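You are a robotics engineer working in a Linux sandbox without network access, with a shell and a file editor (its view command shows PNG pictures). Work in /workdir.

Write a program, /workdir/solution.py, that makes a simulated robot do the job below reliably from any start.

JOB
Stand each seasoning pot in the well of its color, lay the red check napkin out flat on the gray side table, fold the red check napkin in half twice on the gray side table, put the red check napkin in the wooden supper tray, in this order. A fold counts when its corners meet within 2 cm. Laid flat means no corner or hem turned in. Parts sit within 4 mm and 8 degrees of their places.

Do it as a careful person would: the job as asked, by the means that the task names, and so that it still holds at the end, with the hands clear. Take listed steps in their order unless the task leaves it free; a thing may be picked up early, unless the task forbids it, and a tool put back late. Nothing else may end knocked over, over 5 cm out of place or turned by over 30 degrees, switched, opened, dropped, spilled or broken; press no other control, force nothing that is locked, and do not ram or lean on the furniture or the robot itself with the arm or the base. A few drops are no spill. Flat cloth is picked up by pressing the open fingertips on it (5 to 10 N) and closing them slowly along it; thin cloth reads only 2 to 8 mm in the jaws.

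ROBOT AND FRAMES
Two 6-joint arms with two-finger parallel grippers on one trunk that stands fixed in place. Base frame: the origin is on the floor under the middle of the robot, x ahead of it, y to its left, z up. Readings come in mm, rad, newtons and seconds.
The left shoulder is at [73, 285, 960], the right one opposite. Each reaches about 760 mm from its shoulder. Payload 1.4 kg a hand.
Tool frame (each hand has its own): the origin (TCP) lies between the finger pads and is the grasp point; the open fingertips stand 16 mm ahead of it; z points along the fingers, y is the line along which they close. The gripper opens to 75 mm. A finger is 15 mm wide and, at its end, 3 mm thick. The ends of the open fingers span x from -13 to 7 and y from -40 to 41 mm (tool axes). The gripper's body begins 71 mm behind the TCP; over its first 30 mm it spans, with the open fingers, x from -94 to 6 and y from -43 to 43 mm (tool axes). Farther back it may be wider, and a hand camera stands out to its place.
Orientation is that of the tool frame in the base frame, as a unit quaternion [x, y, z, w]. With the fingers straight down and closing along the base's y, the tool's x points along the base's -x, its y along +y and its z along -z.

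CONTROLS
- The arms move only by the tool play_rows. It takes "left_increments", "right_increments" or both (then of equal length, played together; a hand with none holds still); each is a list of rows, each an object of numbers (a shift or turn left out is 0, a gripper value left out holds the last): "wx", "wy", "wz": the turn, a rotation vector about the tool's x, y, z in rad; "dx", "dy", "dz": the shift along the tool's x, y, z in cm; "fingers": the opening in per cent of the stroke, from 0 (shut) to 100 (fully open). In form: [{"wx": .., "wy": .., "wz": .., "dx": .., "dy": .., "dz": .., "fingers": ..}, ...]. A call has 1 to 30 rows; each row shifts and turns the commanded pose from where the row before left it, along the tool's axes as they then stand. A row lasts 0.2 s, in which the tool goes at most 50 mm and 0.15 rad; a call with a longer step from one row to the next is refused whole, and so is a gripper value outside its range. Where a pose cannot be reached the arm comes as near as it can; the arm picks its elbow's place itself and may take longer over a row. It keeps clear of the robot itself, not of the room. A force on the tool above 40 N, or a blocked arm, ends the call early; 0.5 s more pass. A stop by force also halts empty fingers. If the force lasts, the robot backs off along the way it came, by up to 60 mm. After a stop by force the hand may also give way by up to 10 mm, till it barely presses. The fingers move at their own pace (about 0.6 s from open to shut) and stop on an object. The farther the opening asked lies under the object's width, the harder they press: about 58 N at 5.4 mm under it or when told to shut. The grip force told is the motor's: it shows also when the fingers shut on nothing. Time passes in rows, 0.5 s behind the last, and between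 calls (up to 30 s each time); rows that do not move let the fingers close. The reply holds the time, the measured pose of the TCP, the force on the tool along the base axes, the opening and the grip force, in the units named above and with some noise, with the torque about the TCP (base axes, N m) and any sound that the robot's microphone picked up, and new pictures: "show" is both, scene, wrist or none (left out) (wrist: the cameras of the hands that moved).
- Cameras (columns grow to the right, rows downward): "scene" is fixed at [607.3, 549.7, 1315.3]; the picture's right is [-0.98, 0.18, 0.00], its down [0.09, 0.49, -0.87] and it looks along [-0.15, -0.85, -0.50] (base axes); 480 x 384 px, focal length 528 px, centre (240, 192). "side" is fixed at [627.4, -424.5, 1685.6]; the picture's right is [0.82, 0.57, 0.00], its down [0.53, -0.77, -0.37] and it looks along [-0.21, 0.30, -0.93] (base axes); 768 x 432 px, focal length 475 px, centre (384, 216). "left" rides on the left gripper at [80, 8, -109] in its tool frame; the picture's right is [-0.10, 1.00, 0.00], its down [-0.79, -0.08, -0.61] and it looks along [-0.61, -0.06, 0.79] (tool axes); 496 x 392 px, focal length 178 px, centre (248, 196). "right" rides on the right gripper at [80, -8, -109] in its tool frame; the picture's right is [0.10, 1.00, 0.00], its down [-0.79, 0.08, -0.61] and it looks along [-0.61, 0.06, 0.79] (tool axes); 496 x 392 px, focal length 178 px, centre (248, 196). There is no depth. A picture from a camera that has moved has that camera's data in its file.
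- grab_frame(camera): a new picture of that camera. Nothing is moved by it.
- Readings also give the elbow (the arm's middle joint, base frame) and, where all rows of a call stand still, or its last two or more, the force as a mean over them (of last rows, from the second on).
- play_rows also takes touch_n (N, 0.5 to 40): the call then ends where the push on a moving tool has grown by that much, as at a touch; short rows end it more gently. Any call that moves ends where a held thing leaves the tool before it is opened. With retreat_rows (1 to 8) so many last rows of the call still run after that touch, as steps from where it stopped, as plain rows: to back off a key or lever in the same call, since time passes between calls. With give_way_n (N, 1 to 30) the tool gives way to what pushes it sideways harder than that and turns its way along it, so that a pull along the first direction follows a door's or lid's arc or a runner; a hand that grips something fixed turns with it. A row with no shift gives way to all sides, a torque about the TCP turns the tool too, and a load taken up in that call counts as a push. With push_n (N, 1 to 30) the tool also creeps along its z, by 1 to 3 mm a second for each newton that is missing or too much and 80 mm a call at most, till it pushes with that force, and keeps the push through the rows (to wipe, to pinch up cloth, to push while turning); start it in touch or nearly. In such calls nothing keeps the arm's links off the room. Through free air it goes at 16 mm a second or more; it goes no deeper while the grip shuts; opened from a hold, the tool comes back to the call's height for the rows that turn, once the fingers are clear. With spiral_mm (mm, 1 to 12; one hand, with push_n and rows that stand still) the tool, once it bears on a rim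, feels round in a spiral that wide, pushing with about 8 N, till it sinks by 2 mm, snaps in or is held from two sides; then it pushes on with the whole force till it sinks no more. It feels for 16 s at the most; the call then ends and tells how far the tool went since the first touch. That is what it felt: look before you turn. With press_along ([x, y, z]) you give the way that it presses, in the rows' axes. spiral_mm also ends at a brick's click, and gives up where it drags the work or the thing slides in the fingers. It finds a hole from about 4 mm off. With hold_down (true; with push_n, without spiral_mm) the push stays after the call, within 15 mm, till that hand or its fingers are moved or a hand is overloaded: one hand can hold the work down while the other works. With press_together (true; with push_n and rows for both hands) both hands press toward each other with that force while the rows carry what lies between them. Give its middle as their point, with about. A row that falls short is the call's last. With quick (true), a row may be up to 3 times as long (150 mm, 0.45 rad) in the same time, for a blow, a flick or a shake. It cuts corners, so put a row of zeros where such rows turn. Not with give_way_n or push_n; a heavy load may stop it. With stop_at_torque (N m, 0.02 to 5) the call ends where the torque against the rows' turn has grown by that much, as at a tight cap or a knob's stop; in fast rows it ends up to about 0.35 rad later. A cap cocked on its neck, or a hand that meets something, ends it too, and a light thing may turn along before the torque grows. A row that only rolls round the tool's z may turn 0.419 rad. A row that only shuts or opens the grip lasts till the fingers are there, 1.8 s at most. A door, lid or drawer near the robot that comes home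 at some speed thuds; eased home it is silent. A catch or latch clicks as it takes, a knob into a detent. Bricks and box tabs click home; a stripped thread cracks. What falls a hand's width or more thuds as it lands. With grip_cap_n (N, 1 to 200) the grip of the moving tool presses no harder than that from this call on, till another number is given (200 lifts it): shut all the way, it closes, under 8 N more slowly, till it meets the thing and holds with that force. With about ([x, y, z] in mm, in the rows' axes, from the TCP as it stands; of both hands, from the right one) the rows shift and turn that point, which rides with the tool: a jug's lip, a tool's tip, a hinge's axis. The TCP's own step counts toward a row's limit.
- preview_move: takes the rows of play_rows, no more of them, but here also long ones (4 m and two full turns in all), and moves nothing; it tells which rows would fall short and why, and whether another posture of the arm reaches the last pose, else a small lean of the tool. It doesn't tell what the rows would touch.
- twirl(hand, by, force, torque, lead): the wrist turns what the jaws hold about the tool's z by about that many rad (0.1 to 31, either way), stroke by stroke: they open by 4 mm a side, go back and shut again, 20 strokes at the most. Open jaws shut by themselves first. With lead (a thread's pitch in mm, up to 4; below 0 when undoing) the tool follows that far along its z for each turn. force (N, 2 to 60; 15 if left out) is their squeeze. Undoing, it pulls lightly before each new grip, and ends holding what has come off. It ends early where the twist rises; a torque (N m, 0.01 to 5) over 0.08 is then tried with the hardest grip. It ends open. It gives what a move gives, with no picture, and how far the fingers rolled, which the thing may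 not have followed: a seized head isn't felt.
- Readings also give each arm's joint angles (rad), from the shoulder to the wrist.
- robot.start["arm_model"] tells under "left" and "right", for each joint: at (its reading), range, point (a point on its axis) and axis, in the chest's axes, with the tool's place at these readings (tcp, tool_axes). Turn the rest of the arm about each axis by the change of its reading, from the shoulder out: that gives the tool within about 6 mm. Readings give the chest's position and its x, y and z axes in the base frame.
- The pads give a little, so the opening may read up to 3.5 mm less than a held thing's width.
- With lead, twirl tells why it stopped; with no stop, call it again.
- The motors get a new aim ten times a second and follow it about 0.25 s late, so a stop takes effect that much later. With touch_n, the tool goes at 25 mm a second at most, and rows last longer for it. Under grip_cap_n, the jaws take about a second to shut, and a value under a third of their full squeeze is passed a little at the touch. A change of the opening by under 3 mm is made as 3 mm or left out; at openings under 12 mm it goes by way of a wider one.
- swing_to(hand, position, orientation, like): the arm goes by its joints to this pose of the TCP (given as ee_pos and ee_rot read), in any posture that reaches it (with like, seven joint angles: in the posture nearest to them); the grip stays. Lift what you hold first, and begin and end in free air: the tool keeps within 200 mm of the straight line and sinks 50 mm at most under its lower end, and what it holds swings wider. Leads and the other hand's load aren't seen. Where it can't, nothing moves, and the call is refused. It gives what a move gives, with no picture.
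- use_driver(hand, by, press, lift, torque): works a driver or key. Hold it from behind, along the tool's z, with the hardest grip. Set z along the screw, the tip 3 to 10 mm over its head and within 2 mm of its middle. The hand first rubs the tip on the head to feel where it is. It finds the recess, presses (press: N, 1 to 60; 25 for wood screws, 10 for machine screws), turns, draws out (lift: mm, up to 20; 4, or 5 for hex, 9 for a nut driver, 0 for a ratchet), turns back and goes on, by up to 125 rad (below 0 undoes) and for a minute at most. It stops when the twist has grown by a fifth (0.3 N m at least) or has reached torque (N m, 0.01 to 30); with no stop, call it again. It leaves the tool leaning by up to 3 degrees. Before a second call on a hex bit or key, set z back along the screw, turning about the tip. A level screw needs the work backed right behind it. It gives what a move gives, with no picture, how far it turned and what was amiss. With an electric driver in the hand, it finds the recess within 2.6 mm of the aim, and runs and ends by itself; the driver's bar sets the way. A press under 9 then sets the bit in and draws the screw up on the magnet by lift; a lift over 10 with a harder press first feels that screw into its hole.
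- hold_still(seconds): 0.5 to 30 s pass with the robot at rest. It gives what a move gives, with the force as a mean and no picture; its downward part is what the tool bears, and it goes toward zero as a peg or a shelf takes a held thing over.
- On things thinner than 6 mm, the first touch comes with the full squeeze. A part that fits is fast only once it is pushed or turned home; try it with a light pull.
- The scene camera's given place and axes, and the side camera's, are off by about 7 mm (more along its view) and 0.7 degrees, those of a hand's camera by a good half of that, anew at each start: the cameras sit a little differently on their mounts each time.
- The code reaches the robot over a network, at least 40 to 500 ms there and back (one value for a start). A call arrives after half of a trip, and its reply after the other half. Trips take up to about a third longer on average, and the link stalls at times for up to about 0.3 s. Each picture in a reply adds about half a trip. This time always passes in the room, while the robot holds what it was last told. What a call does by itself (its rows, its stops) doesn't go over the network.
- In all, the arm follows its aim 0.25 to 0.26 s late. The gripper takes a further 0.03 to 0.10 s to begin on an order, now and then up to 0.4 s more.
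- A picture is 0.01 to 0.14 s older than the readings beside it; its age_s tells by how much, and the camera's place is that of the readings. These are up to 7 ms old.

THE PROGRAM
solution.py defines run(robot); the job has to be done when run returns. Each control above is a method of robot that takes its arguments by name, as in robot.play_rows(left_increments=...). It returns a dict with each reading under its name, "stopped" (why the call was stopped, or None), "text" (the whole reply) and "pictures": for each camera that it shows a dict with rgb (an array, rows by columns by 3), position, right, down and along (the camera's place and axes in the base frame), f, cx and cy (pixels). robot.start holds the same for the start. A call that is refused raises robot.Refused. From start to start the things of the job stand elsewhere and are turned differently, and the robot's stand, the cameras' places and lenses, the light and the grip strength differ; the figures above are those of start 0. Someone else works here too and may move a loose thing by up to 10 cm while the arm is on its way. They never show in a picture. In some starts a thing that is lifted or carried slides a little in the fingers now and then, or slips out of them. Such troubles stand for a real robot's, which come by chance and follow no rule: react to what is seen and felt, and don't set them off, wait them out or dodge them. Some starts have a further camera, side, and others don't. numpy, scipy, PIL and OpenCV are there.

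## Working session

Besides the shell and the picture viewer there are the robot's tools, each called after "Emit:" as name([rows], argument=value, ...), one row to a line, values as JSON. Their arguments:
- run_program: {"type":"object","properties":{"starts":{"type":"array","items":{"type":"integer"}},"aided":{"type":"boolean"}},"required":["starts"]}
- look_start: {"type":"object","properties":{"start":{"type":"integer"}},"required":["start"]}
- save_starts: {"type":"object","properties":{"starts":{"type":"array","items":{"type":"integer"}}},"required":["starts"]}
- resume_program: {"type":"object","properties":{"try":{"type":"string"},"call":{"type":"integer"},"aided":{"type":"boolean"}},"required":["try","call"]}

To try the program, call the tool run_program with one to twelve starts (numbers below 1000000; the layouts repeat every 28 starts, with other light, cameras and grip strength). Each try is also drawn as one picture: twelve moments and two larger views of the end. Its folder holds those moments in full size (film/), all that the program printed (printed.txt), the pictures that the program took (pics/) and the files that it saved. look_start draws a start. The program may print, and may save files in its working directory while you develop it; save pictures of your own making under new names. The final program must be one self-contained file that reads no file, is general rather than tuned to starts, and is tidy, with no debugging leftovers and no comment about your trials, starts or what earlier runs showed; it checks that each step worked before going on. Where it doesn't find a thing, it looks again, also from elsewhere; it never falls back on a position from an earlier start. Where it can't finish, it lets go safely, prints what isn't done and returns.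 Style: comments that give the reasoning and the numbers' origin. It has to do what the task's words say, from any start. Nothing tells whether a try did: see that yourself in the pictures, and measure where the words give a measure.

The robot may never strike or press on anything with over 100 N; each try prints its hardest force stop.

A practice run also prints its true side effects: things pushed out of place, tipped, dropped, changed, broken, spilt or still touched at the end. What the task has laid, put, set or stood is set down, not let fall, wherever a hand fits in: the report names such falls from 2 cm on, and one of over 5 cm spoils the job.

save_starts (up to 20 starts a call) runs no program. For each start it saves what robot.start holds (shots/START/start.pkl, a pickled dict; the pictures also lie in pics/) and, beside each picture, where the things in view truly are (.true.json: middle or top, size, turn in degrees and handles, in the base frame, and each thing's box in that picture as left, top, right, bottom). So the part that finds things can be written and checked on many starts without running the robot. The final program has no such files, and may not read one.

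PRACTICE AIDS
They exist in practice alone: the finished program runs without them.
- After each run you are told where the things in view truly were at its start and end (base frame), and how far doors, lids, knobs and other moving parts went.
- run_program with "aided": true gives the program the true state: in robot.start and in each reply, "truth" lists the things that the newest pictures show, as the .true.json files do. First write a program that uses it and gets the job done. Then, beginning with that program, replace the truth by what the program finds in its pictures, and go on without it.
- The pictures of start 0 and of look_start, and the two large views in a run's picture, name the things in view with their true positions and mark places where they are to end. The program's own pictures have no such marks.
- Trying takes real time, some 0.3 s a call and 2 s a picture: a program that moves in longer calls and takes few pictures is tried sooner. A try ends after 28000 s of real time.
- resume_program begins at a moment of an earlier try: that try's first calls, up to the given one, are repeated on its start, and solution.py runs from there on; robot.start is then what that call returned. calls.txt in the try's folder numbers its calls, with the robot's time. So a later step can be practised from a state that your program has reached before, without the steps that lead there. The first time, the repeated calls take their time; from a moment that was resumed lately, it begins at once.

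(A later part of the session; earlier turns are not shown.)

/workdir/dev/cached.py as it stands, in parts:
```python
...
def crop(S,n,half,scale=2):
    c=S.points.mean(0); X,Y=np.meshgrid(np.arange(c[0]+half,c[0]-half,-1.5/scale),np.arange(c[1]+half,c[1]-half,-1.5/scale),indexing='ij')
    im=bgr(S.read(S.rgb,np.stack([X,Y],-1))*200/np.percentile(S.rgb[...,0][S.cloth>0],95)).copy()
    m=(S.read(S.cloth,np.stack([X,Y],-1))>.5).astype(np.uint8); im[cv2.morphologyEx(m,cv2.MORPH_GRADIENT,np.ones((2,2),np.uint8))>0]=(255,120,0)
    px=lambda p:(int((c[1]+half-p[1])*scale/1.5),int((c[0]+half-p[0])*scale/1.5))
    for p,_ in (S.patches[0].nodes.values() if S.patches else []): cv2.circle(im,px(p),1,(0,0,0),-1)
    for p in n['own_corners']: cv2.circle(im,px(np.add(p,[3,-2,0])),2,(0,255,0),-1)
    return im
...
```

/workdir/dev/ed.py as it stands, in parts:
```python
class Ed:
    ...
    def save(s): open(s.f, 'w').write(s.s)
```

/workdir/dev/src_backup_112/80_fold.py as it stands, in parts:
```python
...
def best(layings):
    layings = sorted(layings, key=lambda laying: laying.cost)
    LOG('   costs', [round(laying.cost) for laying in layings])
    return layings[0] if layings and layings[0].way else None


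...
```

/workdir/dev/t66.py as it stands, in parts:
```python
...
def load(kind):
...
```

```bash
cd /workdir; for r in 118_start122 123_start150 124_start162 125_start174 128_start180 134_start195 134_start198; do echo "=== $r"; ls runs/$r | tr '\n' ' '; echo; grep -h -E '^(plan|done|check|survey|POTS)' runs/$r/log.txt runs/$r/printed.txt 2>/dev/null | head -16 | cut -c1-150; done
```

```text
=== 118_start122
cal.pkl calls.txt film film.png log.txt pics printed.txt solution.py views 
survey {'green': [394.0, -277.0], 'red': [323.0, -553.0], 'black': [331.0, -320.0], 'white': [332.0, -487.0]}
plan green [(0, 0), (0, 0)]
done green True True 79.8
plan black [(0, 0), (0, 0)]
done black True True 104.5
plan white [(30, 0), (45, 0)]
done white True True 130.3
plan red [(-90, 48), (0, 48)]
done red True False 149.2
survey {'red': [294.0, -369.0]}
plan red [(0, 8), (90, 8)]
done red False False 178.0
survey {'red': [295.0, -375.0]}
plan red [(0, 8), (90, 8)]
done red False False 206.1
survey {'red': [296.0, -382.0]}
=== 123_start150
cal.pkl calls.txt film film.png log.txt pics printed.txt solution.py views 
survey {'green': [393.0, -276.0], 'red': [322.0, -552.0], 'black': [330.0, -319.0], 'white': [331.0, -486.0]}
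plan green [(0, 0), (0, 0)]
done green True True 78.3
plan black [(0, 0), (0, 0)]
done black True False 92.1
survey {'red': [321.0, -552.0], 'black': [336.0, -445.0], 'white': [331.0, -486.0]}
plan black [(75, 0), (0, 0)]
done black False False 117.1
survey {'red': [322.0, -552.0], 'white': [331.0, -486.0]}
plan white [(30, 0), (0, 0)]
done white True True 158.9
plan red [(-90, 48), (-15, 48)]
done red True True 187.0
survey {}
survey {}
survey {}
=== 124_start162
cal.pkl calls.txt film film.png log.txt pics printed.txt solution.py views 
survey {'green': [351.0, -306.0], 'red': [320.0, -495.0], 'black': [435.0, -218.0], 'white': [312.0, -398.0]}
plan green [(0, 0), (0, 0)]
done green False False 62.0
survey {'green': [323.0, -222.0], 'red': [320.0, -495.0], 'black': [436.0, -220.0], 'white': [311.0, -398.0]}
plan green [(0, 0), (0, 0)]
done green True True 101.1
plan black [(0, 0), (0, 0)]
done black True True 124.1
plan white [(0, 0), (45, 0)]
done white True True 144.9
plan red [(-90, 40), (-60, 40)]
done red True False 161.7
survey {}
survey {}
survey {}
survey {}
=== 125_start174
cal.pkl calls.txt film film.png log.txt pics printed.txt solution.py views 
survey {'green': [300.0, -173.0], 'red': [259.0, -238.0], 'black': [297.0, -385.0], 'white': [248.0, -318.0]}
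plan green [(0, 0), (0, 0)]
done green True True 73.6
plan black [(45, 0), (0, 0)]
done black True False 86.6
survey {'red': [259.0, -237.0], 'white': [248.0, -318.0]}
plan red [(45, 0), (-15, 0)]
done red True True 125.7
plan white [(60, 0), (0, 0)]
done white True True 148.3
survey {}
survey {}
survey {}
survey {}
survey {}
survey {}
=== 128_start180
cal.pkl calls.txt film film.png log.txt pics printed.txt solution.py views 
survey {'green': [479.0, -211.0], 'red': [307.0, -457.0], 'black': [333.0, -212.0], 'white': [352.0, -394.0]}
plan green [(0, 0), (0, 0)]
done green True True 84.3
plan black [(0, 0), (0, 0)]
done black True False 99.7
survey {'red': [306.0, -458.0], 'black': [262.0, -64.0], 'white': [352.0, -397.0]}
plan white [(0, 0), (0, 0)]
done white True True 143.2
plan red [(0, 0), (-15, 0)]
done red True True 170.1
plan black [(60, 8), (90, 8)]
done black False False 177.9
survey {}
survey {}
survey {}
survey {}
=== 134_start195
calls.txt film film.png log.txt pics printed.txt solution.py views 
survey {'green': [338.0, -202.0], 'red': [348.0, -499.0], 'black': [333.0, -357.0], 'white': [389.0, -139.0]}
plan black [(0, 0), (0, 0)]
done black True True 78.9
plan green [(-15, 0), (0, 0)]
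done green True True 103.2
plan white [(0, 0), (45, 0)]
done white True True 130.5
plan red [(-75, 48), (0, 48)]
done red True False 147.9
survey {'red': [312.0, -481.0]}
plan red [(-75, 40), (-60, 40)]
done red False False 172.1
survey {'red': [312.0, -480.0]}
plan red [(-75, 40), (-60, 40)]
done red False False 197.5
survey {'red': [312.0, -483.0]}
=== 134_start198
calls.txt film film.png log.txt pics printed.txt solution.py views 
survey {'green': [312.0, -330.0], 'red': [340.0, -497.0], 'black': [312.0, -203.0], 'white': [331.0, -431.0]}
plan green [(0, 0), (0, 0)]
done green True True 72.1
plan black [(0, 0), (0, 0)]
done black True True 98.3
plan white [(45, 0), (45, 0)]
done white True True 122.1
plan red [(-75, 48), (0, 48)]
done red True False 139.9
survey {}
survey {}
survey {}
survey {}
survey {}
survey {}
survey {}
```

```bash
cd /workdir; cat src/40_rig.py; sed -n 1,200p src/10_geometry.py
```

```text
# -------------------------------------------------------------------- motion
def increments(poses):
    """The rows that lead from each of these poses to the next."""
    steps = [np.r_[R0.T @ (p1 - p0) / 10, rotvec(R0.T @ R1)] for (p0, R0), (p1, R1) in zip(poses, poses[1:])]
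    return [dict(zip(("dx", "dy", "dz", "wx", "wy", "wz"), step.tolist())) for step in steps]


class Rig:
    """Both arms, commanded by true poses: (position, rotation) pairs in the base frame."""

    def __init__(self, robot):
        self.robot, self.reading = robot, robot.start
        self.command = {hand: read_pose(self.reading, hand) for hand in SIDE}
        self.touched = {}   # hand: its height when a stop or a push last shifted its command
        self.fixed = [name for name in robot.start["pictures"] if name not in SIDE]
        self.cal = Calibration(np.zeros(3), self.fixed + list(SIDE))
        self.room = None   # the tray's frame at the start, which tells where the walls are
        self.pots = {}   # colour: middle of the cap, for the pots that stand somewhere
        self.dice = np.random.default_rng(0)
        self.handled = None   # the colour of the pot that the fingers are meant to touch

    def joints(self, hand):
        return np.delete(self.reading[hand + "_joint angles"], 2)

    def tool(self, hand):
        """Where the hand is."""
        return self.cal.true_tool(hand, self.joints(hand), read_pose(self.reading, hand))

    def goal(self, hand):
        """Where the hand was last told to be."""
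        q = inverse(hand, *self.command[hand])
        return self.cal.true_tool(hand, self.joints(hand) if q is None else q, self.command[hand])

    def opening(self, hand):
        return self.reading[hand + "_gripper_width"]

    def clearance(self, hand, pose, opening=75.0, ignore=None, trunk=True):
        """The least gap between the hand and the trunk or the room, pots included and the table's top left out."""
        points = hand_points(hand, pose, opening)
        x, y, z = np.moveaxis(points, -1, 0)
        u, v, _ = np.moveaxis(within(self.room, points), -1, 0)
        gaps = [WALLS[0] - u, v - WALLS[1]] + trunk * [np.maximum(x - TRUNK_X, z - TRUNK_Z)]
        gaps += [np.max([front - u, right - v, z - top], 0) for front, right, top in NEIGHBOURS]
        gaps += [np.maximum(np.hypot(x - cap[0], y - cap[1]) - POT_RADIUS, z - cap[2] - CAP_RISE)
                 for colour, cap in self.pots.items() if colour != ignore]
        return np.min(gaps, (0, -1))

    def slack(self, hand, pose):
        """How far (rad) the arm stays from its joints' limits in this pose; below 0 out of reach."""
        q = self.cal.read_joints(hand, pose)
        return -1.0 if q is None else min((q - JOINT_MIN).min(), (JOINT_MAX - q).min())

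    def play(self, rows, **options):
        """Play rows for one or both hands; returns why they stopped early, or None."""
        self.reading = self.robot.play_rows(**{hand + "_increments": r for hand, r in rows.items()}, **options)
        lost = self.reading["stopped"] or "push_n" in options or "out of reach" in self.reading["text"]
        for hand in rows:
            p, R = self.command[hand]
            for row in rows[hand]:
                p = p + R @ [10 * row.get(k, 0) for k in ("dx", "dy", "dz")]
                R = R @ rot([row.get(k, 0) for k in ("wx", "wy", "wz")])
            self.command[hand] = p, R
            # A stop or a push shifts the command by an unknown amount. The reading stands in
            # for it, and does so well once the hand has come free of what it touched.
            height = self.tool(hand)[0][2]
            if lost or height > self.touched.get(hand, np.inf) + 8:
                self.command[hand] = read_pose(self.reading, hand)
                self.touched[hand] = height if lost else np.inf
        return self.reading["stopped"]

    def told(self, hand, pose):
        """What to ask for so that the hand truly gets this pose."""
        q = self.cal.read_joints(hand, pose, JOINT_MIN[2])
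        if q is None:
            raise Trouble(f"the {hand} hand does not reach {pose[0].round()}")
        return forward(hand, q)[:2]

    def allows(self, paths, most=20):
        """Whether the robot itself finds that its arms get past each other, and within `most` mm of these poses."""
        try:
            text = self.robot.preview_move(**{
                hand + "_increments": increments([self.command[hand]] + [self.told(hand, pose) for pose in poses])
                for hand, poses in paths.items()})["text"]
        except (Trouble, self.robot.Refused) as e:
            LOG('   PREVIEW refused', e)
            return False
        if 'every row' not in text: LOG('   PREVIEW', text[:200])
        return "other arm" not in text and all(float(mm) < most for mm in re.findall(r"short by ([\d.]+)", text))

    def move(self, paths, step=40.0, opening=None, **options):
        """Go along straight lines through lists of poses, one list for each hand that moves,
        by `step` mm a row at the most. Returns why the move stopped early, or None."""
        paths = {hand: [self.goal(hand)] + poses for hand, poses in paths.items()}
        counts = np.max([[1 + int(max(np.linalg.norm(p1 - p0) / step, np.linalg.norm(rotvec(R0.T @ R1)) / min(0.13, step / 120)))
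                          for (p0, R0), (p1, R1) in zip(poses, poses[1:])] for poses in paths.values()], 0)
        rows = {}
        for hand, poses in paths.items():
            fine = [between(a, b, (i + 1) / count) for a, b, count in zip(poses, poses[1:], counts) for i in range(count)]
            # The robot keeps clear of itself, but it does not know the room.
            stack = tuple(np.array(part) for part in zip(poses[0], *fine))
            gaps = self.clearance(hand, stack, self.opening(hand) if opening is None else opening, self.handled, trunk=False)
            if gaps.min() < min(0, gaps[0]) - 3:
                raise Trouble(f"the {hand} hand has no way to {poses[-1][0].round()}")
            rows[hand] = increments([self.command[hand]] + [self.told(hand, pose) for pose in fine])
            if opening is not None:
                rows[hand][0]["fingers"] = opening / 0.75
        for first in range(0, counts.sum(), 30):
            if self.play({hand: r[first:first + 30] for hand, r in rows.items()}, **options):
                return self.reading["stopped"]
        return None

    def go(self, paths, **options):
        """A move through free air, where nothing should stop it."""
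        stopped = self.move(paths, **options)
        if stopped:
            raise Trouble(stopped)

    def grip(self, openings, **options):
        self.play({hand: [{"fingers": mm / 0.75}] for hand, mm in openings.items()}, **options)

    def look(self, name):
        """A new picture, placed by the calibration, with the hands masked out."""
        view = View(name, self.robot.grab_frame(camera=name)["pictures"][name], self.reading)
        self.cal.pose_view(view)
        if name in SIDE:
            view.hide_hand(view.tool, view.opening)
        return view

    def travel(self, hand, pose, opening=None, step=40.0):
        """Go from one pose above all things to another, by the roomiest of a few ways."""
        start = self.goal(hand)
        floor = min(start[0][2], pose[0][2])
        hub = np.array([330.0, 240 * SIDE[hand], max(floor, 930)])
        out, back = [(p - 110 * outward(hand, p) + 20 * UP, R) for p, R in (start, pose)]
        ways = [[pose], [(pose[0], start[1]), pose], [(start[0], pose[1]), pose], [back, pose], [out, pose],
                [out, back, pose], [(hub, start[1]), (hub, pose[1]), pose]]
        q0, q1 = inverse(hand, *start), inverse(hand, *pose)
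        if q0 is not None and q1 is not None:
            arc = [forward(hand, q)[:2] for q in np.linspace(q0, q1, int(abs(q1 - q0).max() / 0.25) + 2)[1:-1]]
            ways.append([(at(p, max(p[2], floor)), R) for p, R in arc] + [pose])
        other = arm_balls(OTHER[hand], self.goal(OTHER[hand]))

        def gap(pose):
            return min(self.clearance(hand, pose, self.opening(hand)), gap_between(arm_balls(hand, pose), other) + 10)

        enough = min(20, gap(start) - 2, gap(pose) - 2)

        def room(way):
            poses = [between(a, b, t) for a, b in zip([start] + way, way) for t in np.linspace(0, 1, 4 + 16 // len(way))[1:]]
            if min(self.slack(hand, pose) for pose in poses) < 0:
                return -np.inf
            return min([enough] + [gap(pose) for pose in poses])

        rooms = [room(way) for way in ways]
        while max(rooms) < min(enough, 4) and len(ways) < 80:
            p, R = between(start, pose, self.dice.uniform(0, 0.6))
            p = p + self.dice.normal(0, 70, 3)
            ways.append([(at(p, max(p[2], floor)), R @ rot(self.dice.normal(0, 0.25, 3))), pose])
            rooms.append(room(ways[-1]))
        for k in np.argsort(-np.array(rooms), kind="stable"):
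            # A way with ample room needs no second opinion.
            if rooms[k] >= 20 or self.allows({hand: ways[k]}):
                return self.go({hand: ways[k]}, opening=opening, step=step)
        raise Trouble(f"the {hand} hand has no way to {pose[0].round()}")

    def settle(self, hand, pose, tolerance=0.8):
        """The soft joints come to rest a little off their command; move it until they don't."""
        for _ in range(3):
            miss = pose[0] - self.tool(hand)[0]
            if np.linalg.norm(miss) > tolerance:
                self.go({hand: [(self.goal(hand)[0] + miss, pose[1])]}, step=10)

    def rise(self, hands, mm, **options):
        self.go({hand: [(self.goal(hand)[0] + mm * UP, self.goal(hand)[1])] for hand in hands}, **options)

    def press(self, hand, rows, newtons, **options):
        """Press straight down, however the hand leans."""
        return self.play({hand: rows}, push_n=newtons, press_along=(-self.tool(hand)[1][2]).tolist(), **options)

    def park(self, hand):
        """High up in front of its own shoulder, out of the other hand's way."""
        self.travel(hand, (np.array([215.0, 320 * SIDE[hand], 1000]), aim(0, 5)))

    def park_both(self):
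        """The hand that is nearer to the trunk may be in the other one's way."""
        first, second = sorted(SIDE, key=lambda hand: self.tool(hand)[0][0])
        try:
            self.park(first)
        except Trouble:
            first, second = second, first
            self.park(first)
        self.park(second)

    def look_from(self, hand, pose):
        self.travel(hand, pose)
        return self.look(hand)

    def vantage(self, hand, target, height, heading, lean, tilt=0.0):
        """A pose with the TCP at `height` from which the camera sees `target` just above the
        fingertips. It leans further if the arm is too short, and stands further ahead if the trunk
        is in the way. None if there is no such pose."""
        for more, ahead in [(5 * k, 0) for k in range(9)] + [(0, 20 * k) for k in range(1, 8)]:
            R = aim(heading, lean + more) @ rot_x(np.radians(tilt))
            sight = R @ [-0.33, 0, 0.94]
            camera = R @ [80, 0, -109]
            p = target + sight * (height + camera[2] - target[2]) / sight[2] - camera + [ahead, 0, 0]
            if self.slack(hand, (p, R)) > 0.1 and self.clearance(hand, (p, R)) > 25:
                return p, R
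        return None

    def calibrate(self):
        """Find the tray, then look at it with each hand from several sides. Returns the pictures."""
        views = [View(name, picture, self.reading) for name, picture in self.robot.start["pictures"].items()]
        tray = find_tray(views)
        if tray is None:
            raise Trouble("the tray is not to be seen")
        self.cal.state[:3] = tray
        for view in views:
            if view.name in self.fixed:
                self.cal.see_tray(view, rough=True)
        self.room = self.cal.tray.copy()
        self.park("left")
        tours = {"right": [(-110, 0, 960, 0, 10, 0), (-90, 30, 900, -40, 5, 10), (-100, 60, 940, -30, 15, -10),
                           (-140, 20, 880, 15, 0, -8), (-80, 90, 960, 10, 15, 12)],
                 "left": [(-70, 60, 960, -70, 30, 0), (-90, 60, 900, -45, 35, 12), (-60, 80, 920, -90, 30, -15),
                          (-60, 70, 990, -60, 40, 0), (-70, 90, 880, -65, 25, 5)]}
        seen = []
        for hand, tour in tours.items():
            poses = [self.vantage(hand, place(self.cal.tray, [x, y, 750]), *angles) for x, y, *angles in tour]
            views = [self.look_from(hand, pose) for pose in poses if pose]
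            self.cal.see_fingertips(views)
            fits = 0
            for view in views + views[:2]:
                view.free[:] = 1
                self.cal.pose_view(view)
                view.hide_hand(view.tool, view.opening)
                fits += self.cal.see_tray(view, rough=fits < 2)
            if fits < 2:
                raise Trouble(f"the {hand} hand's camera does not find the tray")
            self.park(hand)
            seen += views
        self.room = self.cal.tray.copy()
        return seen
import re

import cv2
import numpy as np
from scipy.spatial.transform import Rotation

# ---------------------------------------------------------------- dimensions
# All lengths are in mm. The sizes of the things were measured once, in pictures of them.
TABLE_Z = 740.0
TRAY_HALF = np.array([144.0, 114.0])   # outside; the wells are at the -x end
TRAY_RIM_Z, TRAY_FLOOR_Z, RING_Z = 764.0, 745.0, 762.0
BAY, BAY_HALF = np.array([27.0, 0, TRAY_FLOOR_Z]), np.array([109.0, 106.0])   # the compartment beside the wells
RING_RADIUS = 24.5
WELLS = np.array([[-111.2, (k - 1.5) * 54.33, RING_Z] for k in range(4)])
POT_RADIUS, POT_HEIGHT = 17.0, 57.0
# The tray stands in a corner of the room. In its frame: the wall behind it (x), the wall to its
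# right (y), and the front, right side and top of boxes round other people's things and their leaning
# card on the table's left.
WALLS = (164.0, -170.0)
NEIGHBOURS = ((-250, 513, 750), (-48, 518, 813), (-135, 598, 830), (-135, 690, 905), (50, 535, 1100))

# The arms, from robot.start["arm_model"]; its third joint is fixed and is left out.
SIDE = {"left": 1, "right": -1}
JOINT_MIN = np.array([-2.58, -1.535, 0.58, -1.535, 0.035, -2.059])   # 0.58: a straighter elbow reads friction as a large force
JOINT_MAX = np.array([2.58, 2.059, 3.054, 1.535, 3.106, 2.059])
UPPER_ARM, FOREARM, WRIST_LINK = 264.0, np.array([245.0, 0, 60]), 74.0
WRIST_TO_TCP = np.array([-44.0, 0, -166.3])
DOWN = np.diag([-1.0, 1, -1])          # fingers straight down, closing along y
UP = np.array([0.0, 0, 1])
OTHER = {"left": "right", "right": "left"}
TRUNK_X, TRUNK_Z = 150.0, 1030.0       # a hand behind and below these meets the robot's trunk


class Trouble(Exception):
    """A step cannot be done as planned."""


# ------------------------------------------------------------------ geometry
def rot(v):
    return cv2.Rodrigues(np.asarray(v, float))[0]


def rotvec(R):
    return Rotation.from_matrix(R).as_rotvec()


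def rot_x(a):
    return rot([a, 0, 0])


def rot_y(a):
    return rot([0, a, 0])


def rot_z(a):
    return rot([0, 0, a])


def unit(v):
    v = np.asarray(v, float)
    return v / (np.linalg.norm(v, axis=-1, keepdims=True) + 1e-9)


def ramp(x, zero, one):
    return np.clip((x - zero) / (one - zero), 0, 1)


def at(xy, z):
    return np.array([xy[0], xy[1], z], float)


def wrap(degrees):
    return (degrees + 180) % 360 - 180


def towards(degrees):
    return np.array([np.cos(np.radians(degrees)), np.sin(np.radians(degrees)), 0])


def bearing(d):
    return np.degrees(np.arctan2(d[1], d[0]))


def aim(heading, lean=0.0):
    """Tool orientation with a level closing line: the fingers lean from straight down
    towards `heading` (both in degrees), and the camera is on the side they lean away from."""
    return rot_z(np.radians(heading)) @ rot_y(-np.radians(lean)) @ DOWN


def arm_base(hand):
    return np.array([60.0, 300.0 * SIDE[hand], 960.0])


def outward(hand, point):
    return unit(at(point - arm_base(hand), 0))


def forward(hand, q):
    """TCP position and orientation, and the places of shoulder, elbow and the two wrist joints."""
    s = -SIDE[hand]
    R = rot_z(s * q[0])
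    joints = [arm_base(hand) + 20 * R[:, 0]]
    for turn, link in ((q[1], UPPER_ARM * UP), (q[2] - np.pi / 2, FOREARM),
                       (q[3] - np.pi / 2, -WRIST_LINK * UP)):
        R = R @ rot_y(turn)
        joints.append(joints[-1] + R @ link)
    R = R @ rot_x(-s * (q[4] - np.pi / 2)) @ rot_z(-s * q[5])
    return joints[-1] + R @ WRIST_TO_TCP, R @ DOWN, np.array(joints)


def posture(hand, p, R):
    """Joint angles of the elbow-up posture, which are NaN where the arm is too short, and the
    places of the elbow and the two wrist joints. Here and below, poses may be stacked."""
    s = -SIDE[hand]
    M = R @ DOWN
    palm = p - M @ WRIST_TO_TCP
    x, y, z = np.moveaxis(palm - arm_base(hand), -1, 0)
    out = unit(np.stack([x, y, 0 * x], -1))
    along, across = (np.einsum("...i,...ij->j...", axis, M) for axis in (out, np.cross(UP, out)))
    pitch = np.arctan2(along[2], M[..., 2, 2])
    r, z = np.hypot(x, y) - 20 + WRIST_LINK * np.sin(pitch), z + WRIST_LINK * np.cos(pitch)
    a, b, c = UPPER_ARM, np.linalg.norm(FOREARM), np.hypot(r, z)
    shoulder = np.arctan2(r, z) - np.arccos(np.clip((a * a + c * c - b * b) / (2 * a * c), -1, 1))
    elbow = np.arccos(np.clip((c * c - a * a - b * b) / (2 * a * b), -1, 1)) + np.arctan2(FOREARM[2], FOREARM[0])
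    q = np.stack([s * np.arctan2(y, x), shoulder, elbow, pitch - shoulder - elbow + np.pi,
                  np.pi / 2 + s * np.arcsin(np.clip(across[2], -1, 1)), -s * np.arctan2(across[0], across[1])], -1)

    def link(length, angle):
        return length * (np.sin(angle)[..., None] * out + np.cos(angle)[..., None] * UP)

    places = arm_base(hand) + 20 * out + link(UPPER_ARM, shoulder), palm + link(WRIST_LINK, pitch), palm
    return np.where(((50 < c) & (c < a + b))[..., None], q, np.nan), places


def inverse(hand, p, R):
    q = posture(hand, p, R)[0]
    return None if np.isnan(q[0]) else q


HOME_JOINTS = inverse("right", np.array([290.0, -285, 980]), DOWN)


def between(a, b, t):
    """The pose at fraction t of the straight way from pose a to pose b."""
    return a[0] + t * (b[0] - a[0]), a[1] @ rot(t * rotvec(a[1].T @ b[1]))


def finger_hull(sign, opening):
    """Corners of one wedge-shaped finger in the tool frame."""
    half = opening / 2
    return np.array([[7, half, 16], [7, half + 3, 16], [-13, half, 16], [-13, half + 3, 16],
                     [7, half, -65], [7, half + 29, -58], [-94, half, -71],
                     [-94, half + 7, -71]]) * [1, sign, 1]


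HAND_BODY = np.array([[x, y, z] for x, z in ((-94, -68), (8, -68), (0, -130)) for y in (-56, 56)], float)


FINGER_POINTS = 32


def carried(pose, points):
    """Points of the tool frame in the base frame."""
    return pose[0][..., None, :] + points @ np.swapaxes(pose[1], -1, -2)


def hand_points(hand, pose, opening):
    """Points that outline the fingers (the first FINGER_POINTS their ends), the body, the camera and the wrist."""
    hulls = np.array([finger_hull(1, opening), finger_hull(-1, opening)])
    fingers = (hulls[:, :4] + np.linspace(0, 1, 9)[:, None, None, None] * (hulls[:, 4:] - hulls[:, :4])).reshape(-1, 3)
    rail = [[-96, y, -54] for y in (-45, -15, 15, 45)]
    camera = [[x, y + 8 * SIDE[hand], z] for x, z in ((70, -85), (108, -110), (85, -150)) for y in (-25, 0, 25)]
    # A motor stands out from the wrist by 95 mm, away from the shoulder.
    palm = pose[0] - pose[1] @ DOWN @ WRIST_TO_TCP
    out = unit((palm - arm_base(hand)) * [1, 1, 0])
    motor = [palm + x * out + y * np.cross(UP, out) for x, y in ((95, -30), (95, 30), (0, -45), (0, 45))]
    return np.concatenate([carried(pose, np.vstack([fingers, HAND_BODY, rail, camera])), np.stack(motor, -2)], -2)


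def arm_balls(hand, pose):
    """Balls (rows of x, y, z, radius) that enclose the fingers, the hand's body, its camera, the wrist
    and the forearm, with the margin that the robot itself keeps between its arms."""
    elbow, wrist, palm = posture(hand, *pose)[1]
    parts = np.array([[-3, 0, 0, 24], [-22, 0, -32, 44], [-66, 24, -78, 46], [-66, -24, -78, 46], [-20, 24, -85, 46],
                      [-20, -24, -85, 46], [-44, 0, -150, 58], [82, 8 * SIDE[hand], -115, 46]], float)
    motor = palm + 62 * unit((palm - arm_base(hand)) * [1, 1, 0])
    links = np.stack([motor] + [wrist + t * (elbow - wrist) for t in (0, 0.25, 0.5, 0.75, 1)], -2)
    centres = np.concatenate([carried(pose, parts[:, :3]), links], -2)
    return np.concatenate([centres, 0 * centres[..., :1] + np.r_[parts[:, 3], [46] * 6][:, None]], -1)


def gap_between(a, b):
    """The least gap between two sets of balls; leading axes are broadcast."""
    a, b = a[..., :, None, :], b[..., None, :, :]
    return (np.linalg.norm(a[..., :3] - b[..., :3], axis=-1) - a[..., 3] - b[..., 3]).min((-1, -2))
```

```bash
cd /workdir; for r in 118_start122 123_start150 124_start162 125_start174 128_start180 134_start195 134_start198; do echo "=== $r"; ls runs/$r/film | tr '\n' ' '; echo; ls runs/$r/views | head -3; ls runs/$r/views | wc -l; ls runs/$r/pics | wc -l;  grep -n -i -E 'slip|left the|thud' runs/$r/calls.txt | head -5 | cut -c1-260; done; sed -n 1,80p dev/devtools.py; cat dev/e63.py
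```

```text
=== 118_start122
00_0s.png 01_83s.png 02_135s.png 03_263s.png 04_474s.png 05_614s.png 06_749s.png 07_924s.png 08_1144s.png 09_1430s.png 10_1518s.png 11_1586s.png 
001_right.pkl
002_right.pkl
003_right.pkl
185
378
=== 123_start150
00_0s.png 01_82s.png 02_173s.png 03_341s.png 04_579s.png 05_693s.png 06_877s.png 07_1053s.png 08_1272s.png 09_1407s.png 10_1514s.png 11_1611s.png 
001_right.pkl
002_right.pkl
003_right.pkl
195
408
=== 124_start162
00_0s.png 01_81s.png 02_209s.png 03_415s.png 04_526s.png 05_691s.png 06_745s.png 07_876s.png 08_986s.png 09_1065s.png 10_1316s.png 11_1513s.png 
001_right.pkl
002_right.pkl
003_right.pkl
166
394
=== 125_start174
00_0s.png 01_77s.png 02_199s.png 03_393s.png 04_691s.png 05_879s.png 06_1190s.png 07_1434s.png 08_1654s.png 09_1843s.png 10_2270s.png 11_2325s.png 
001_right.pkl
002_right.pkl
003_right.pkl
229
498
=== 128_start180
00_0s.png 01_51s.png 02_120s.png 03_190s.png 04_291s.png 05_454s.png 06_632s.png 07_653s.png 08_769s.png 09_855s.png 10_877s.png 11_1018s.png 
001_right.pkl
002_right.pkl
003_right.pkl
140
324
=== 134_start195
00_0s.png 01_56s.png 02_90s.png 03_145s.png 04_228s.png 05_354s.png 06_490s.png 07_677s.png 08_842s.png 09_1041s.png 10_1220s.png 11_1478s.png 
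001_right.pkl
002_right.pkl
003_right.pkl
203
414
=== 134_start198
00_0s.png 01_75s.png 02_127s.png 03_251s.png 04_476s.png 05_725s.png 06_858s.png 07_882s.png 08_1063s.png 09_1157s.png 10_1229s.png 11_1369s.png 
001_right.pkl
002_right.pkl
003_right.pkl
359
758


# ---- development only
import pickle, time, os, json
np.set_printoptions(precision=1, suppress=True, linewidth=170)
T0 = time.time()
def save_cal(rig): pickle.dump((rig.cal.state, rig.cal.cov, rig.fixed), open('cal.pkl', 'wb'))
import re
START = int(re.search(r'start(\d+)', os.getcwd()).group(1))
CAL_RUN = None
def dev_rig(robot):
    if robot.start['t'] == 0:
        rig = Rig(robot); rig.calibrate(); save_cal(rig)
        pickle.dump((rig.cal.state, rig.cal.cov, rig.fixed), open(f'/workdir/cache/{START}.pkl', 'wb'))
        return rig
    state, cov, fixed = pickle.load(open(f'/workdir/runs/{CAL_RUN}_start{START}/cal.pkl' if CAL_RUN else f'/workdir/cache/{START}.pkl', 'rb'))
    robot.start['pictures'] = {n: None for n in fixed}
    rig = Rig(robot); rig.cal.state, rig.cal.cov = state, cov; rig.room = rig.cal.tray.copy()
    rig.pots = {c: well_top(rig, c) for c in COLOURS}
    return rig
_look = Rig.look
_n = [0]
def _dev_look(self, name):
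    g = self.robot.grab_frame(camera=name)
    view = View(name, g['pictures'][name], self.reading)
    self.cal.pose_view(view)
    if name in SIDE: view.hide_hand(view.tool, view.opening)
    _n[0] += 1; LAST_TRUTH[0] = g.get('truth')
    os.makedirs('views', exist_ok=True)
    pickle.dump(dict(name=name, picture=g['pictures'][name], reading={k: v for k, v in self.reading.items() if k not in ('pictures', 'truth', 'arm_model')}, camera=view.camera, tool=getattr(view, 'tool', None),
                     tools={h: self.tool(h) for h in SIDE}, truth=g.get('truth'), tray=self.cal.tray.copy()), open(f'views/{_n[0]:03d}_{name}.pkl', 'wb'))
    return view
Rig.look = _dev_look
_logf = open('log.txt', 'a')
def LOG(*a): print(*a, file=_logf, flush=True)
def ANGLES(R):
    d = R @ [0, 1, 0]; return int(round(np.degrees(np.arctan2(-d[0], d[1])))), int(round(np.degrees(np.arccos(-R[2, 2]))))
def DEBUG_HOVER(rig, colour, hover, foot):
    v = rig.look('right'); T = {t['name']: t for t in LAST_TRUTH[0] or [] if 'centre' in t}
    if colour + ' seasoning pot' in T and 'wooden supper tray' in T:
        W = np.array(T['wooden supper tray']['centre'][:2]) + WELLS[COLOURS.index(colour), :2]; P = T[colour + ' seasoning pot']
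        p, R = rig.tool('right')
        LOG('hover', colour, 'true off', np.array(P['centre']) - at(W, 797.5), 'tilt', P['tilt'], 'tray', rig.cal.tray[:2] - T['wooden supper tray']['centre'][:2])
LAST_TRUTH = [None]
_play = Rig.play
def _dev_play(self, rows, **o):
    r = _play(self, rows, **o)
    if r: LOG('   STOP', list(rows), r[:90], self.reading['t'])
    if re.search('short|reach|itself|other', self.reading['text']): LOG('   TEXT', [l[:200] for l in self.reading['text'].split('\n') if re.search('short|reach|itself|other', l)])
    snd = [l for l in self.reading['text'].split('\n') if 'sound' in l or 'heard' in l or 'thud' in l]
    if snd: LOG('   SOUND', snd, self.reading['t'])
    return r
Rig.play = _dev_play


LIMIT = 2050
HIST = []
def DEBUG_SYM(rig, tag):
    if tag == 'up': return
    c = within(rig.room, TRUE(rig) + [3, 0, 0]) - [0, 0, 740]
    LOG('  ', tag, 'w', rig.opening('left'), rig.opening('right'), 'tips', *[within(rig.room, tip(rig, h)) - [0, 0, 740] for h in SIDE], c.round().astype(int).tolist())
    if tag in ('down', 'shut'): rig.look('left'); rig.look('right')
def DEBUG_STATE(rig, napkin, sight, tag=None):
    rig.corners = None; d = CORN(rig, tag or 'op%d' % len(HIST))
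    if tag: HIST.append(f'BAY{d} {count_folds(sight)} {lies_in_bay(rig, sight) if sight.share else None}')
def DEBUG_JUDGED(rig, napkin, sight):
    c = rig.corners; f = napkin.folds
    if c is None: HIST.append('?'); return
    d = np.sort(np.linalg.norm(c[:, None] - c[None], axis=2)[np.triu_indices(4, 1)])
    kind, value = {None: ('open', rig.open), 0: ('flat', d[0]), 1: ('strip', d[1]), 2: ('square', d[5])}[f]
    HIST.append(f'{kind[:2]}{value:.0f}' if f is not None else str(value)); LOG('STATE', kind, value, [len(p.nodes) for p in sight.patches][:3], 'folds', count_folds(sight), 'area', round(sight.share, 2), 'steps', napkin.steps, napkin.crease and round(napkin.crease))
def DEBUG_GAP(rig, folds, over):
    c = rig.corners; d = np.sort(np.linalg.norm(c[:, None] - c[None], axis=2)[np.triu_indices(4, 1)])
    gap = d[1] if folds == 1 else d[5]
    LOG('GAP', folds, round(gap), round(over))
    HIST.append(f'G{folds}:{gap:.0f}/{over:.0f}')
    return over - 8 * (folds == 2)
def DEBUG_LATE(napkin): return time.time() - T0 > LIMIT + 600 * (napkin.folds is not None)
def DEBUG_TROUBLE(e): LOG('TROUBLE', e); HIST.append('(' + str(e)[:30] + ')')
_run, _calibrate = run, Rig.calibrate
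def _cal(rig):
    r = _calibrate(rig); pickle.dump((rig.cal.state, rig.cal.cov, rig.fixed), open(f'/workdir/cache/{START}.pkl', 'wb')); return r
Rig.calibrate = _cal
def run(robot):
    try: _run(robot)
    finally: print(*HIST)
```

```bash
cd /workdir; cat > dev/t100.py <<'E'
import pickle,glob,numpy as np
from PIL import Image, ImageDraw
runs={'118_start122':'red','123_start150':'black','124_start162':'red','125_start174':'black','128_start180':'black','134_start195':'red','134_start198':'red'}
tiles=[]
for r,c in runs.items():
    last=None; best=None
    for f in sorted(glob.glob(f'/workdir/runs/{r}/views/*.pkl'))[:110]:
        d=pickle.load(open(f,'rb'))
        for t in d['truth'] or []:
            if t['name']==c+' seasoning pot' and 'centre' in t:
                s=(tuple(np.round(np.array(t['centre'])/4)*4),round(t['tilt']/5)*5)
                if s!=last: print(r,f[-13:],t['centre'],t['tilt'],{k:v for k,v in t.items() if k not in('name','centre','tilt','size')}, d['tray'][:2].round()); last=s
                if t['tilt']>10 and t['centre'][2]<790 and d['name']=='right' and 'box' in t:
                    b=t['box']; b=b.get('right',b) if isinstance(b,dict) else b
                    sc=-abs((b[0]+b[2])/2-248)-abs((b[1]+b[3])/2-196)
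                    if best is None or sc>best[0]: best=(sc,d['picture']['rgb'],f)
    if best: im=Image.fromarray(np.asarray(best[1],np.uint8)); ImageDraw.Draw(im).text((5,5),r+best[2][-13:],fill=(0,255,0)); tiles.append(im)
W=Image.new('RGB',(496*4,392*2))
for i,t in enumerate(tiles): W.paste(t,(496*(i%4),392*(i//4)))
W.save('/workdir/v.png')
E
python3 dev/t100.py | cut -c1-220
```

```text
118_start122 001_right.pkl [320.0, -549.0, 768.0] 0 {'yaw': 21.0, 'foot_top_z': [740.0, 797.0]} [ 528. -432.]
118_start122 031_right.pkl [287.0, -364.0, 757.0] 90 {'yaw': 108.0, 'foot_top_z': [737.0, 776.0]} [ 534. -434.]
118_start122 040_right.pkl [288.0, -366.0, 757.0] 90 {'yaw': 95.0, 'foot_top_z': [734.0, 780.0]} [ 533. -434.]
118_start122 048_right.pkl [289.0, -376.0, 757.0] 90 {'yaw': 94.0, 'foot_top_z': [734.0, 780.0]} [ 533. -434.]
118_start122 056_right.pkl [289.0, -386.0, 757.0] 90 {'yaw': -90.0, 'foot_top_z': [737.0, 776.0]} [ 533. -434.]
118_start122 064_right.pkl [289.0, -392.0, 757.0] 90 {'yaw': -88.0, 'foot_top_z': [734.0, 780.0]} [ 533. -434.]
118_start122 072_right.pkl [289.0, -387.0, 757.0] 90 {'yaw': -89.0, 'foot_top_z': [737.0, 776.0]} [ 533. -434.]
118_start122 080_right.pkl [289.0, -386.0, 757.0] 90 {'yaw': -90.0, 'foot_top_z': [737.0, 776.0]} [ 533. -434.]
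118_start122 088_right.pkl [289.0, -387.0, 757.0] 90 {'yaw': -89.0, 'foot_top_z': [737.0, 776.0]} [ 533. -434.]
118_start122 095_right.pkl [342.0, -376.0, 757.0] 90 {'yaw': -84.0, 'foot_top_z': [738.0, 776.0]} [ 533. -434.]
123_start150 001_right.pkl [328.0, -318.0, 768.0] 0 {'yaw': -29.0, 'foot_top_z': [740.0, 797.0]} [ 529. -429.]
123_start150 023_right.pkl [321.0, -274.0, 757.0] 90 {'yaw': 9.0, 'foot_top_z': [733.0, 781.0]} [ 532. -434.]
123_start150 /088_left.pkl [324.0, -274.0, 757.0] 90 {'yaw': 9.0, 'foot_top_z': [734.0, 780.0]} [ 532. -433.]
124_start162 001_right.pkl [319.0, -493.0, 768.0] 0 {'yaw': -64.0, 'foot_top_z': [740.0, 797.0]} [ 526. -383.]
124_start162 039_right.pkl [397.0, -432.0, 792.0] 7 {'yaw': -44.0, 'foot_top_z': [761.0, 823.0]} [ 530. -382.]
125_start174 001_right.pkl [294.0, -382.0, 768.0] 0 {'yaw': 66.0, 'foot_top_z': [740.0, 797.0]} [ 478. -336.]
125_start174 023_right.pkl [247.0, -465.0, 757.0] 90 {'yaw': 39.0, 'foot_top_z': [733.0, 781.0]} [ 484. -334.]
128_start180 001_right.pkl [328.0, -209.0, 768.0] 0 {'yaw': -130.0, 'foot_top_z': [740.0, 797.0]} [ 526. -388.]
128_start180 023_right.pkl [324.0, -255.0, 757.0] 90 {'yaw': 170.0, 'foot_top_z': [733.0, 781.0]} [ 533. -388.]
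134_start195 001_right.pkl [344.0, -500.0, 768.0] 0 {'yaw': 44.0, 'foot_top_z': [740.0, 797.0]} [ 530. -372.]
134_start195 031_right.pkl [304.0, -495.0, 757.0] 90 {'yaw': 67.0, 'foot_top_z': [737.0, 777.0]} [ 534. -379.]
134_start195 080_right.pkl [309.0, -423.0, 757.0] 90 {'yaw': -150.0, 'foot_top_z': [733.0, 781.0]} [ 531. -379.]
134_start195 088_right.pkl [313.0, -429.0, 757.0] 90 {'yaw': -145.0, 'foot_top_z': [734.0, 780.0]} [ 531. -379.]
134_start195 096_right.pkl [318.0, -432.0, 757.0] 90 {'yaw': -141.0, 'foot_top_z': [734.0, 780.0]} [ 531. -379.]
134_start195 106_right.pkl [312.0, -443.0, 757.0] 90 {'yaw': 41.0, 'foot_top_z': [736.0, 778.0]} [ 533. -381.]
134_start198 001_right.pkl [338.0, -493.0, 768.0] 0 {'yaw': 104.0, 'foot_top_z': [740.0, 797.0]} [ 524. -387.]
134_start198 031_right.pkl [428.0, -414.0, 776.0] 65 {'yaw': -160.0, 'foot_top_z': [743.0, 810.0]} [ 532. -384.]
```

```bash
cd /workdir; for r in $(ls -d runs/1[123][0-9]_*); do f=$r/log.txt; [ -f $f ] || continue; grep -q '^done .* True False' $f && { echo "== $(basename $r) $(awk '/^plan/{p=$0;s=""} /STOP|SOUND|hover/{s=s" | "substr($0,1,130)} /^done .* True False/{print p, s, $0}' $f)"; }; done | cut -c1-420; sed -n 1,3p runs/134_start195/calls.txt; grep -n -E ' 14[0-9]\.' runs/134_start195/calls.txt | cut -c1-200 | head -20
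```

```text
== 118_start122 plan red [(-90, 48), (0, 48)]  |    STOP ['right'] stopped in row 6 (right hand): the held thing left the tool; the commanded pose is now the 145.5 done red True False 149.2
== 123_start150 plan black [(0, 0), (0, 0)]  |    STOP ['right'] stopped in row 6 (right hand): the held thing left the tool; the commanded pose is now the 90.0 done black True False 92.1
== 124_start162 plan red [(-90, 40), (-60, 40)]  |    STOP ['right'] stopped in row 6 (right hand): the held thing left the tool; the commanded pose is now the 161.7 done red True False 161.7
== 125_start174 plan black [(45, 0), (0, 0)]  |    STOP ['right'] stopped in row 6 (right hand): the held thing left the tool; the commanded pose is now the 84.3 done black True False 86.6
== 128_start180 plan black [(0, 0), (0, 0)]  |    STOP ['right'] stopped in row 6 (right hand): the held thing left the tool; the commanded pose is now the 97.3 done black True False 99.7
== 134_start190 plan white [(0, 0), (45, 0)]  done white True False 103.3
== 134_start195 plan red [(-75, 48), (0, 48)]  |    STOP ['right'] stopped in row 6 (right hand): the held thing left the tool; the commanded pose is now the 144.5 done red True False 147.9
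== 134_start198 plan red [(-75, 48), (0, 48)]  |    STOP ['right'] stopped in row 11 (right hand): the held thing left the tool; the commanded pose is now th 139.9 done red True False 139.9
1 2.6 s play_rows
2 3.9 s play_rows
3 4.2 s grab_frame
104:104 140.8 s play_rows
105:105 142.4 s play_rows
106:106 144.5 s play_rows
107:107 144.9 s preview_move
108:108 147.9 s play_rows
109:109 148.2 s grab_frame
110:110 149.8 s play_rows
```

```bash
cd /workdir; cat > dev/t101.py <<'E'
import pickle,glob,numpy as np,sys
sys.path.insert(0,'/workdir/dev')
from PIL import Image, ImageDraw
runs={'118_start122':('red',31),'123_start150':('black',23),'125_start174':('black',23),'128_start180':('black',23),'134_start195':('red',31),'134_start198':('red',31),'124_start162':('red',39)}
W=Image.new('RGB',(200*7,200*7))
for i,(r,(c,n)) in enumerate(runs.items()):
    fs=sorted(glob.glob(f'/workdir/runs/{r}/views/*.pkl'))[n-2:n+7]
    P=[t['centre'] for f in fs for t in pickle.load(open(f,'rb'))['truth'] or [] if t['name']==c+' seasoning pot' and t.get('tilt',0)>5][0]
    j=0
    for f in fs:
        d=pickle.load(open(f,'rb')); p=d['picture']; v=np.array(P)-p['position']
        u=p['cx']+p['f']*(v@p['right'])/(v@p['along']); w=p['cy']+p['f']*(v@p['down'])/(v@p['along'])
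        if 0<u<496 and 0<w<392 and j<7:
            im=Image.fromarray(np.asarray(p['rgb'],np.uint8)).crop((int(u)-40,int(w)-40,int(u)+40,int(w)+40)).resize((200,200),Image.BICUBIC)
            ImageDraw.Draw(im).text((2,2),r[-3:]+' '+f[-13:-10],fill=(0,255,0)); W.paste(im,(200*j,200*i)); j+=1
W.save('/workdir/v.png')
E
python3 dev/t101.py; cat src/20_view.py; cat dev/sights.py
```

```text
# ------------------------------------------------------------------ pictures
def sample(image, uv):
    """Bilinear look-up at picture points of any shape; zero outside the picture."""
    flat = np.clip(np.asarray(uv, np.float32).reshape(-1, 2) - 0.5, -1e4, 1e4)
    padded = np.zeros((-(-max(len(flat), 1) // 1000) * 1000, 2), np.float32)
    padded[:len(flat)] = flat
    values = cv2.remap(image, padded.reshape(-1, 1000, 2), None, cv2.INTER_LINEAR)
    return values.reshape((-1,) + image.shape[2:])[:len(flat)].reshape(np.shape(uv)[:-1] + image.shape[2:])


def project(camera, points):
    p, R, f, centre = camera
    d = (np.asarray(points, float) - p) @ R
    return centre + f * d[..., :2] / np.maximum(d[..., 2:], 1e-3)


def chroma(image):
    """log(R/G) and log(G/B): colour that does not depend on how brightly a thing is lit."""
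    log = np.log(np.maximum(image, 1))
    return log[..., 0] - log[..., 1], log[..., 1] - log[..., 2]


class View:
    """One picture, white-balanced, with the readings that belong to it."""

    def __init__(self, name, picture, reading):
        self.name = name
        image = picture["rgb"].astype(np.float32) + 4
        u, v = chroma(image)
        # The table and the walls are gray and fill most of every picture.
        gray = (abs(u) < 0.25) & (abs(v) < 0.25) & (image[..., 1] > 55)
        if gray.sum() > 500:
            image *= np.exp([-np.median(u[gray]), 0, np.median(v[gray])]).astype(np.float32)
        self.image = image
        u, v = chroma(cv2.GaussianBlur(image, (0, 0), 0.7))
        # The tray's wood has u about 0.4 and v about 0.6; red things have v near 0.
        self.wood = (ramp(v, 0.22, 0.36) * ramp(u, 0.08, 0.2) * ramp(u - v, 0.3, 0.12)).astype(np.float32)
        axes = np.array([picture["right"], picture["down"], picture["along"]], float).T
        self.told = (np.array(picture["position"], float), Rotation.from_matrix(axes).as_matrix(),
                     picture["f"], np.array([picture["cx"], picture["cy"]]))
        self.camera = self.told
        self.free = np.ones(image.shape[:2], np.float32)
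        if name in SIDE:
            self.joints = np.delete(reading[name + "_joint angles"], 2)
            self.read = read_pose(reading, name)
            self.tool = self.read
            self.opening = reading[name + "_gripper_width"]

    def project(self, points):
        return project(self.camera, points)

    def on_plane(self, uv, z):
        p, R, f, centre = self.camera
        uv = (np.asarray(uv, float) - centre) / f
        ray = np.concatenate([uv, np.ones(uv.shape[:-1] + (1,))], -1) @ R.T
        return p + ray * (z - p[2]) / np.minimum(ray[..., 2:], -1e-3)

    def hide(self, points, margin=3):
        """Mark the outline of a convex body as not to be looked at."""
        p, R = self.camera[:2]
        if np.all((points - p) @ R[:, 2] > 5):
            hull = cv2.convexHull(np.clip(self.project(points), -5e3, 5e3).astype(np.int32))
            cv2.fillConvexPoly(self.free, hull, 0)
            cv2.polylines(self.free, [hull], True, 0, 2 * margin)

    def hide_hand(self, tool, opening, margin=3):
        p, R = tool
        for part in (finger_hull(1, opening), finger_hull(-1, opening), HAND_BODY):
            self.hide(p + part @ R.T, margin)

    def normals(self, points, tangents, inward):
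        """Where edge points show, and the edges' normals in the picture, on the side of `inward`."""
        uv = self.project(points)
        t = unit(self.project(points + tangents) - uv)
        n = np.c_[-t[:, 1], t[:, 0]]
        return uv, n * np.sign(((self.project(points + inward) - uv) * n).sum(1))[:, None]

    def edges(self, inside, uv, n, reach):
        """Search along normals for the step from a region (`inside`, 0 to 1, behind the normal)
        to anything else. Returns the sub-pixel places and which were found."""
        s = np.arange(-reach - 2, reach + 2.01, 0.5)
        line = uv[:, None] + s[None, :, None] * n[:, None]
        colour, region, free = sample(self.image, line), sample(inside, line), sample(self.free, line) > 0.99
        i = np.arange(4, len(s) - 4)
        step = np.linalg.norm(colour[:, i + 1] - colour[:, i - 1], axis=2) / (colour[:, i].mean(2) + 20)
        score = (step * np.maximum(region[:, i - 4], region[:, i - 3])
                 * (1 - np.minimum(region[:, i + 4], region[:, i + 3]))
                 * free[:, i - 4] * free[:, i + 4] * np.exp(-0.5 * (s[i] / reach) ** 2))
        k = i[score.argmax(1)]
        # The edge lies where the colour has gone half of the way from one side to the other.
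        piece = colour[np.arange(len(uv))[:, None], k[:, None] + np.arange(-3, 4)]
        change = piece[:, -1] - piece[:, 0]
        gone = ((piece - piece[:, :1]) * change[:, None]).sum(2) / ((change ** 2).sum(1)[:, None] + 1e-6)
        offset = s[k] + 1.25 - 0.5 * np.clip(gone[:, 1:-1], 0, 1).sum(1)
        return uv + offset[:, None] * n, score.max(1) > 0.04


def read_pose(reading, hand):
    return np.array(reading[hand + "_ee_pos"], float), Rotation.from_quat(reading[hand + "_ee_rot"]).as_matrix()
# sights(runs, pattern): yields (tag, Sight, truth, tray) of logged surveys
from lib import *
import os
def surveys(runs, pat='.', cond=lambda n: True):
    for d in sum([sorted(glob.glob(f'/workdir/runs/{r}*')) for r in runs], []):
        if not os.path.exists(d + '/log.txt'): continue
        for l in open(d + '/log.txt'):
            m = re.match(r'NAP (\S+) view (\d+)', l)
            if not m or not re.search(pat, m.group(1)): continue
            n = int(m.group(2)); fs = [g for k in range(n - 3, n + 1) for g in glob.glob(f'{d}/views/{k:03d}_[rl]*.pkl')]
            if len(fs) < 4 or 'left' not in fs[0] or any('left' in f for f in fs[1:]): continue
            last = load_view(fs[-1]); nn = last.truth.get('red check napkin')
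            if not nn or not cond(nn): continue
            vs = [load_view(f) for f in fs[:-1]] + [last]; t = last.d['tray']
            S = Sight(vs, place(t, [-310, 100, 0]), place(t, [WALLS[0], 520, 0]), CLOTH_Z - 1); S.tray = t; S.views = vs
            yield os.path.basename(d).replace('_start', '_') + ' ' + m.group(1), S, nn
```

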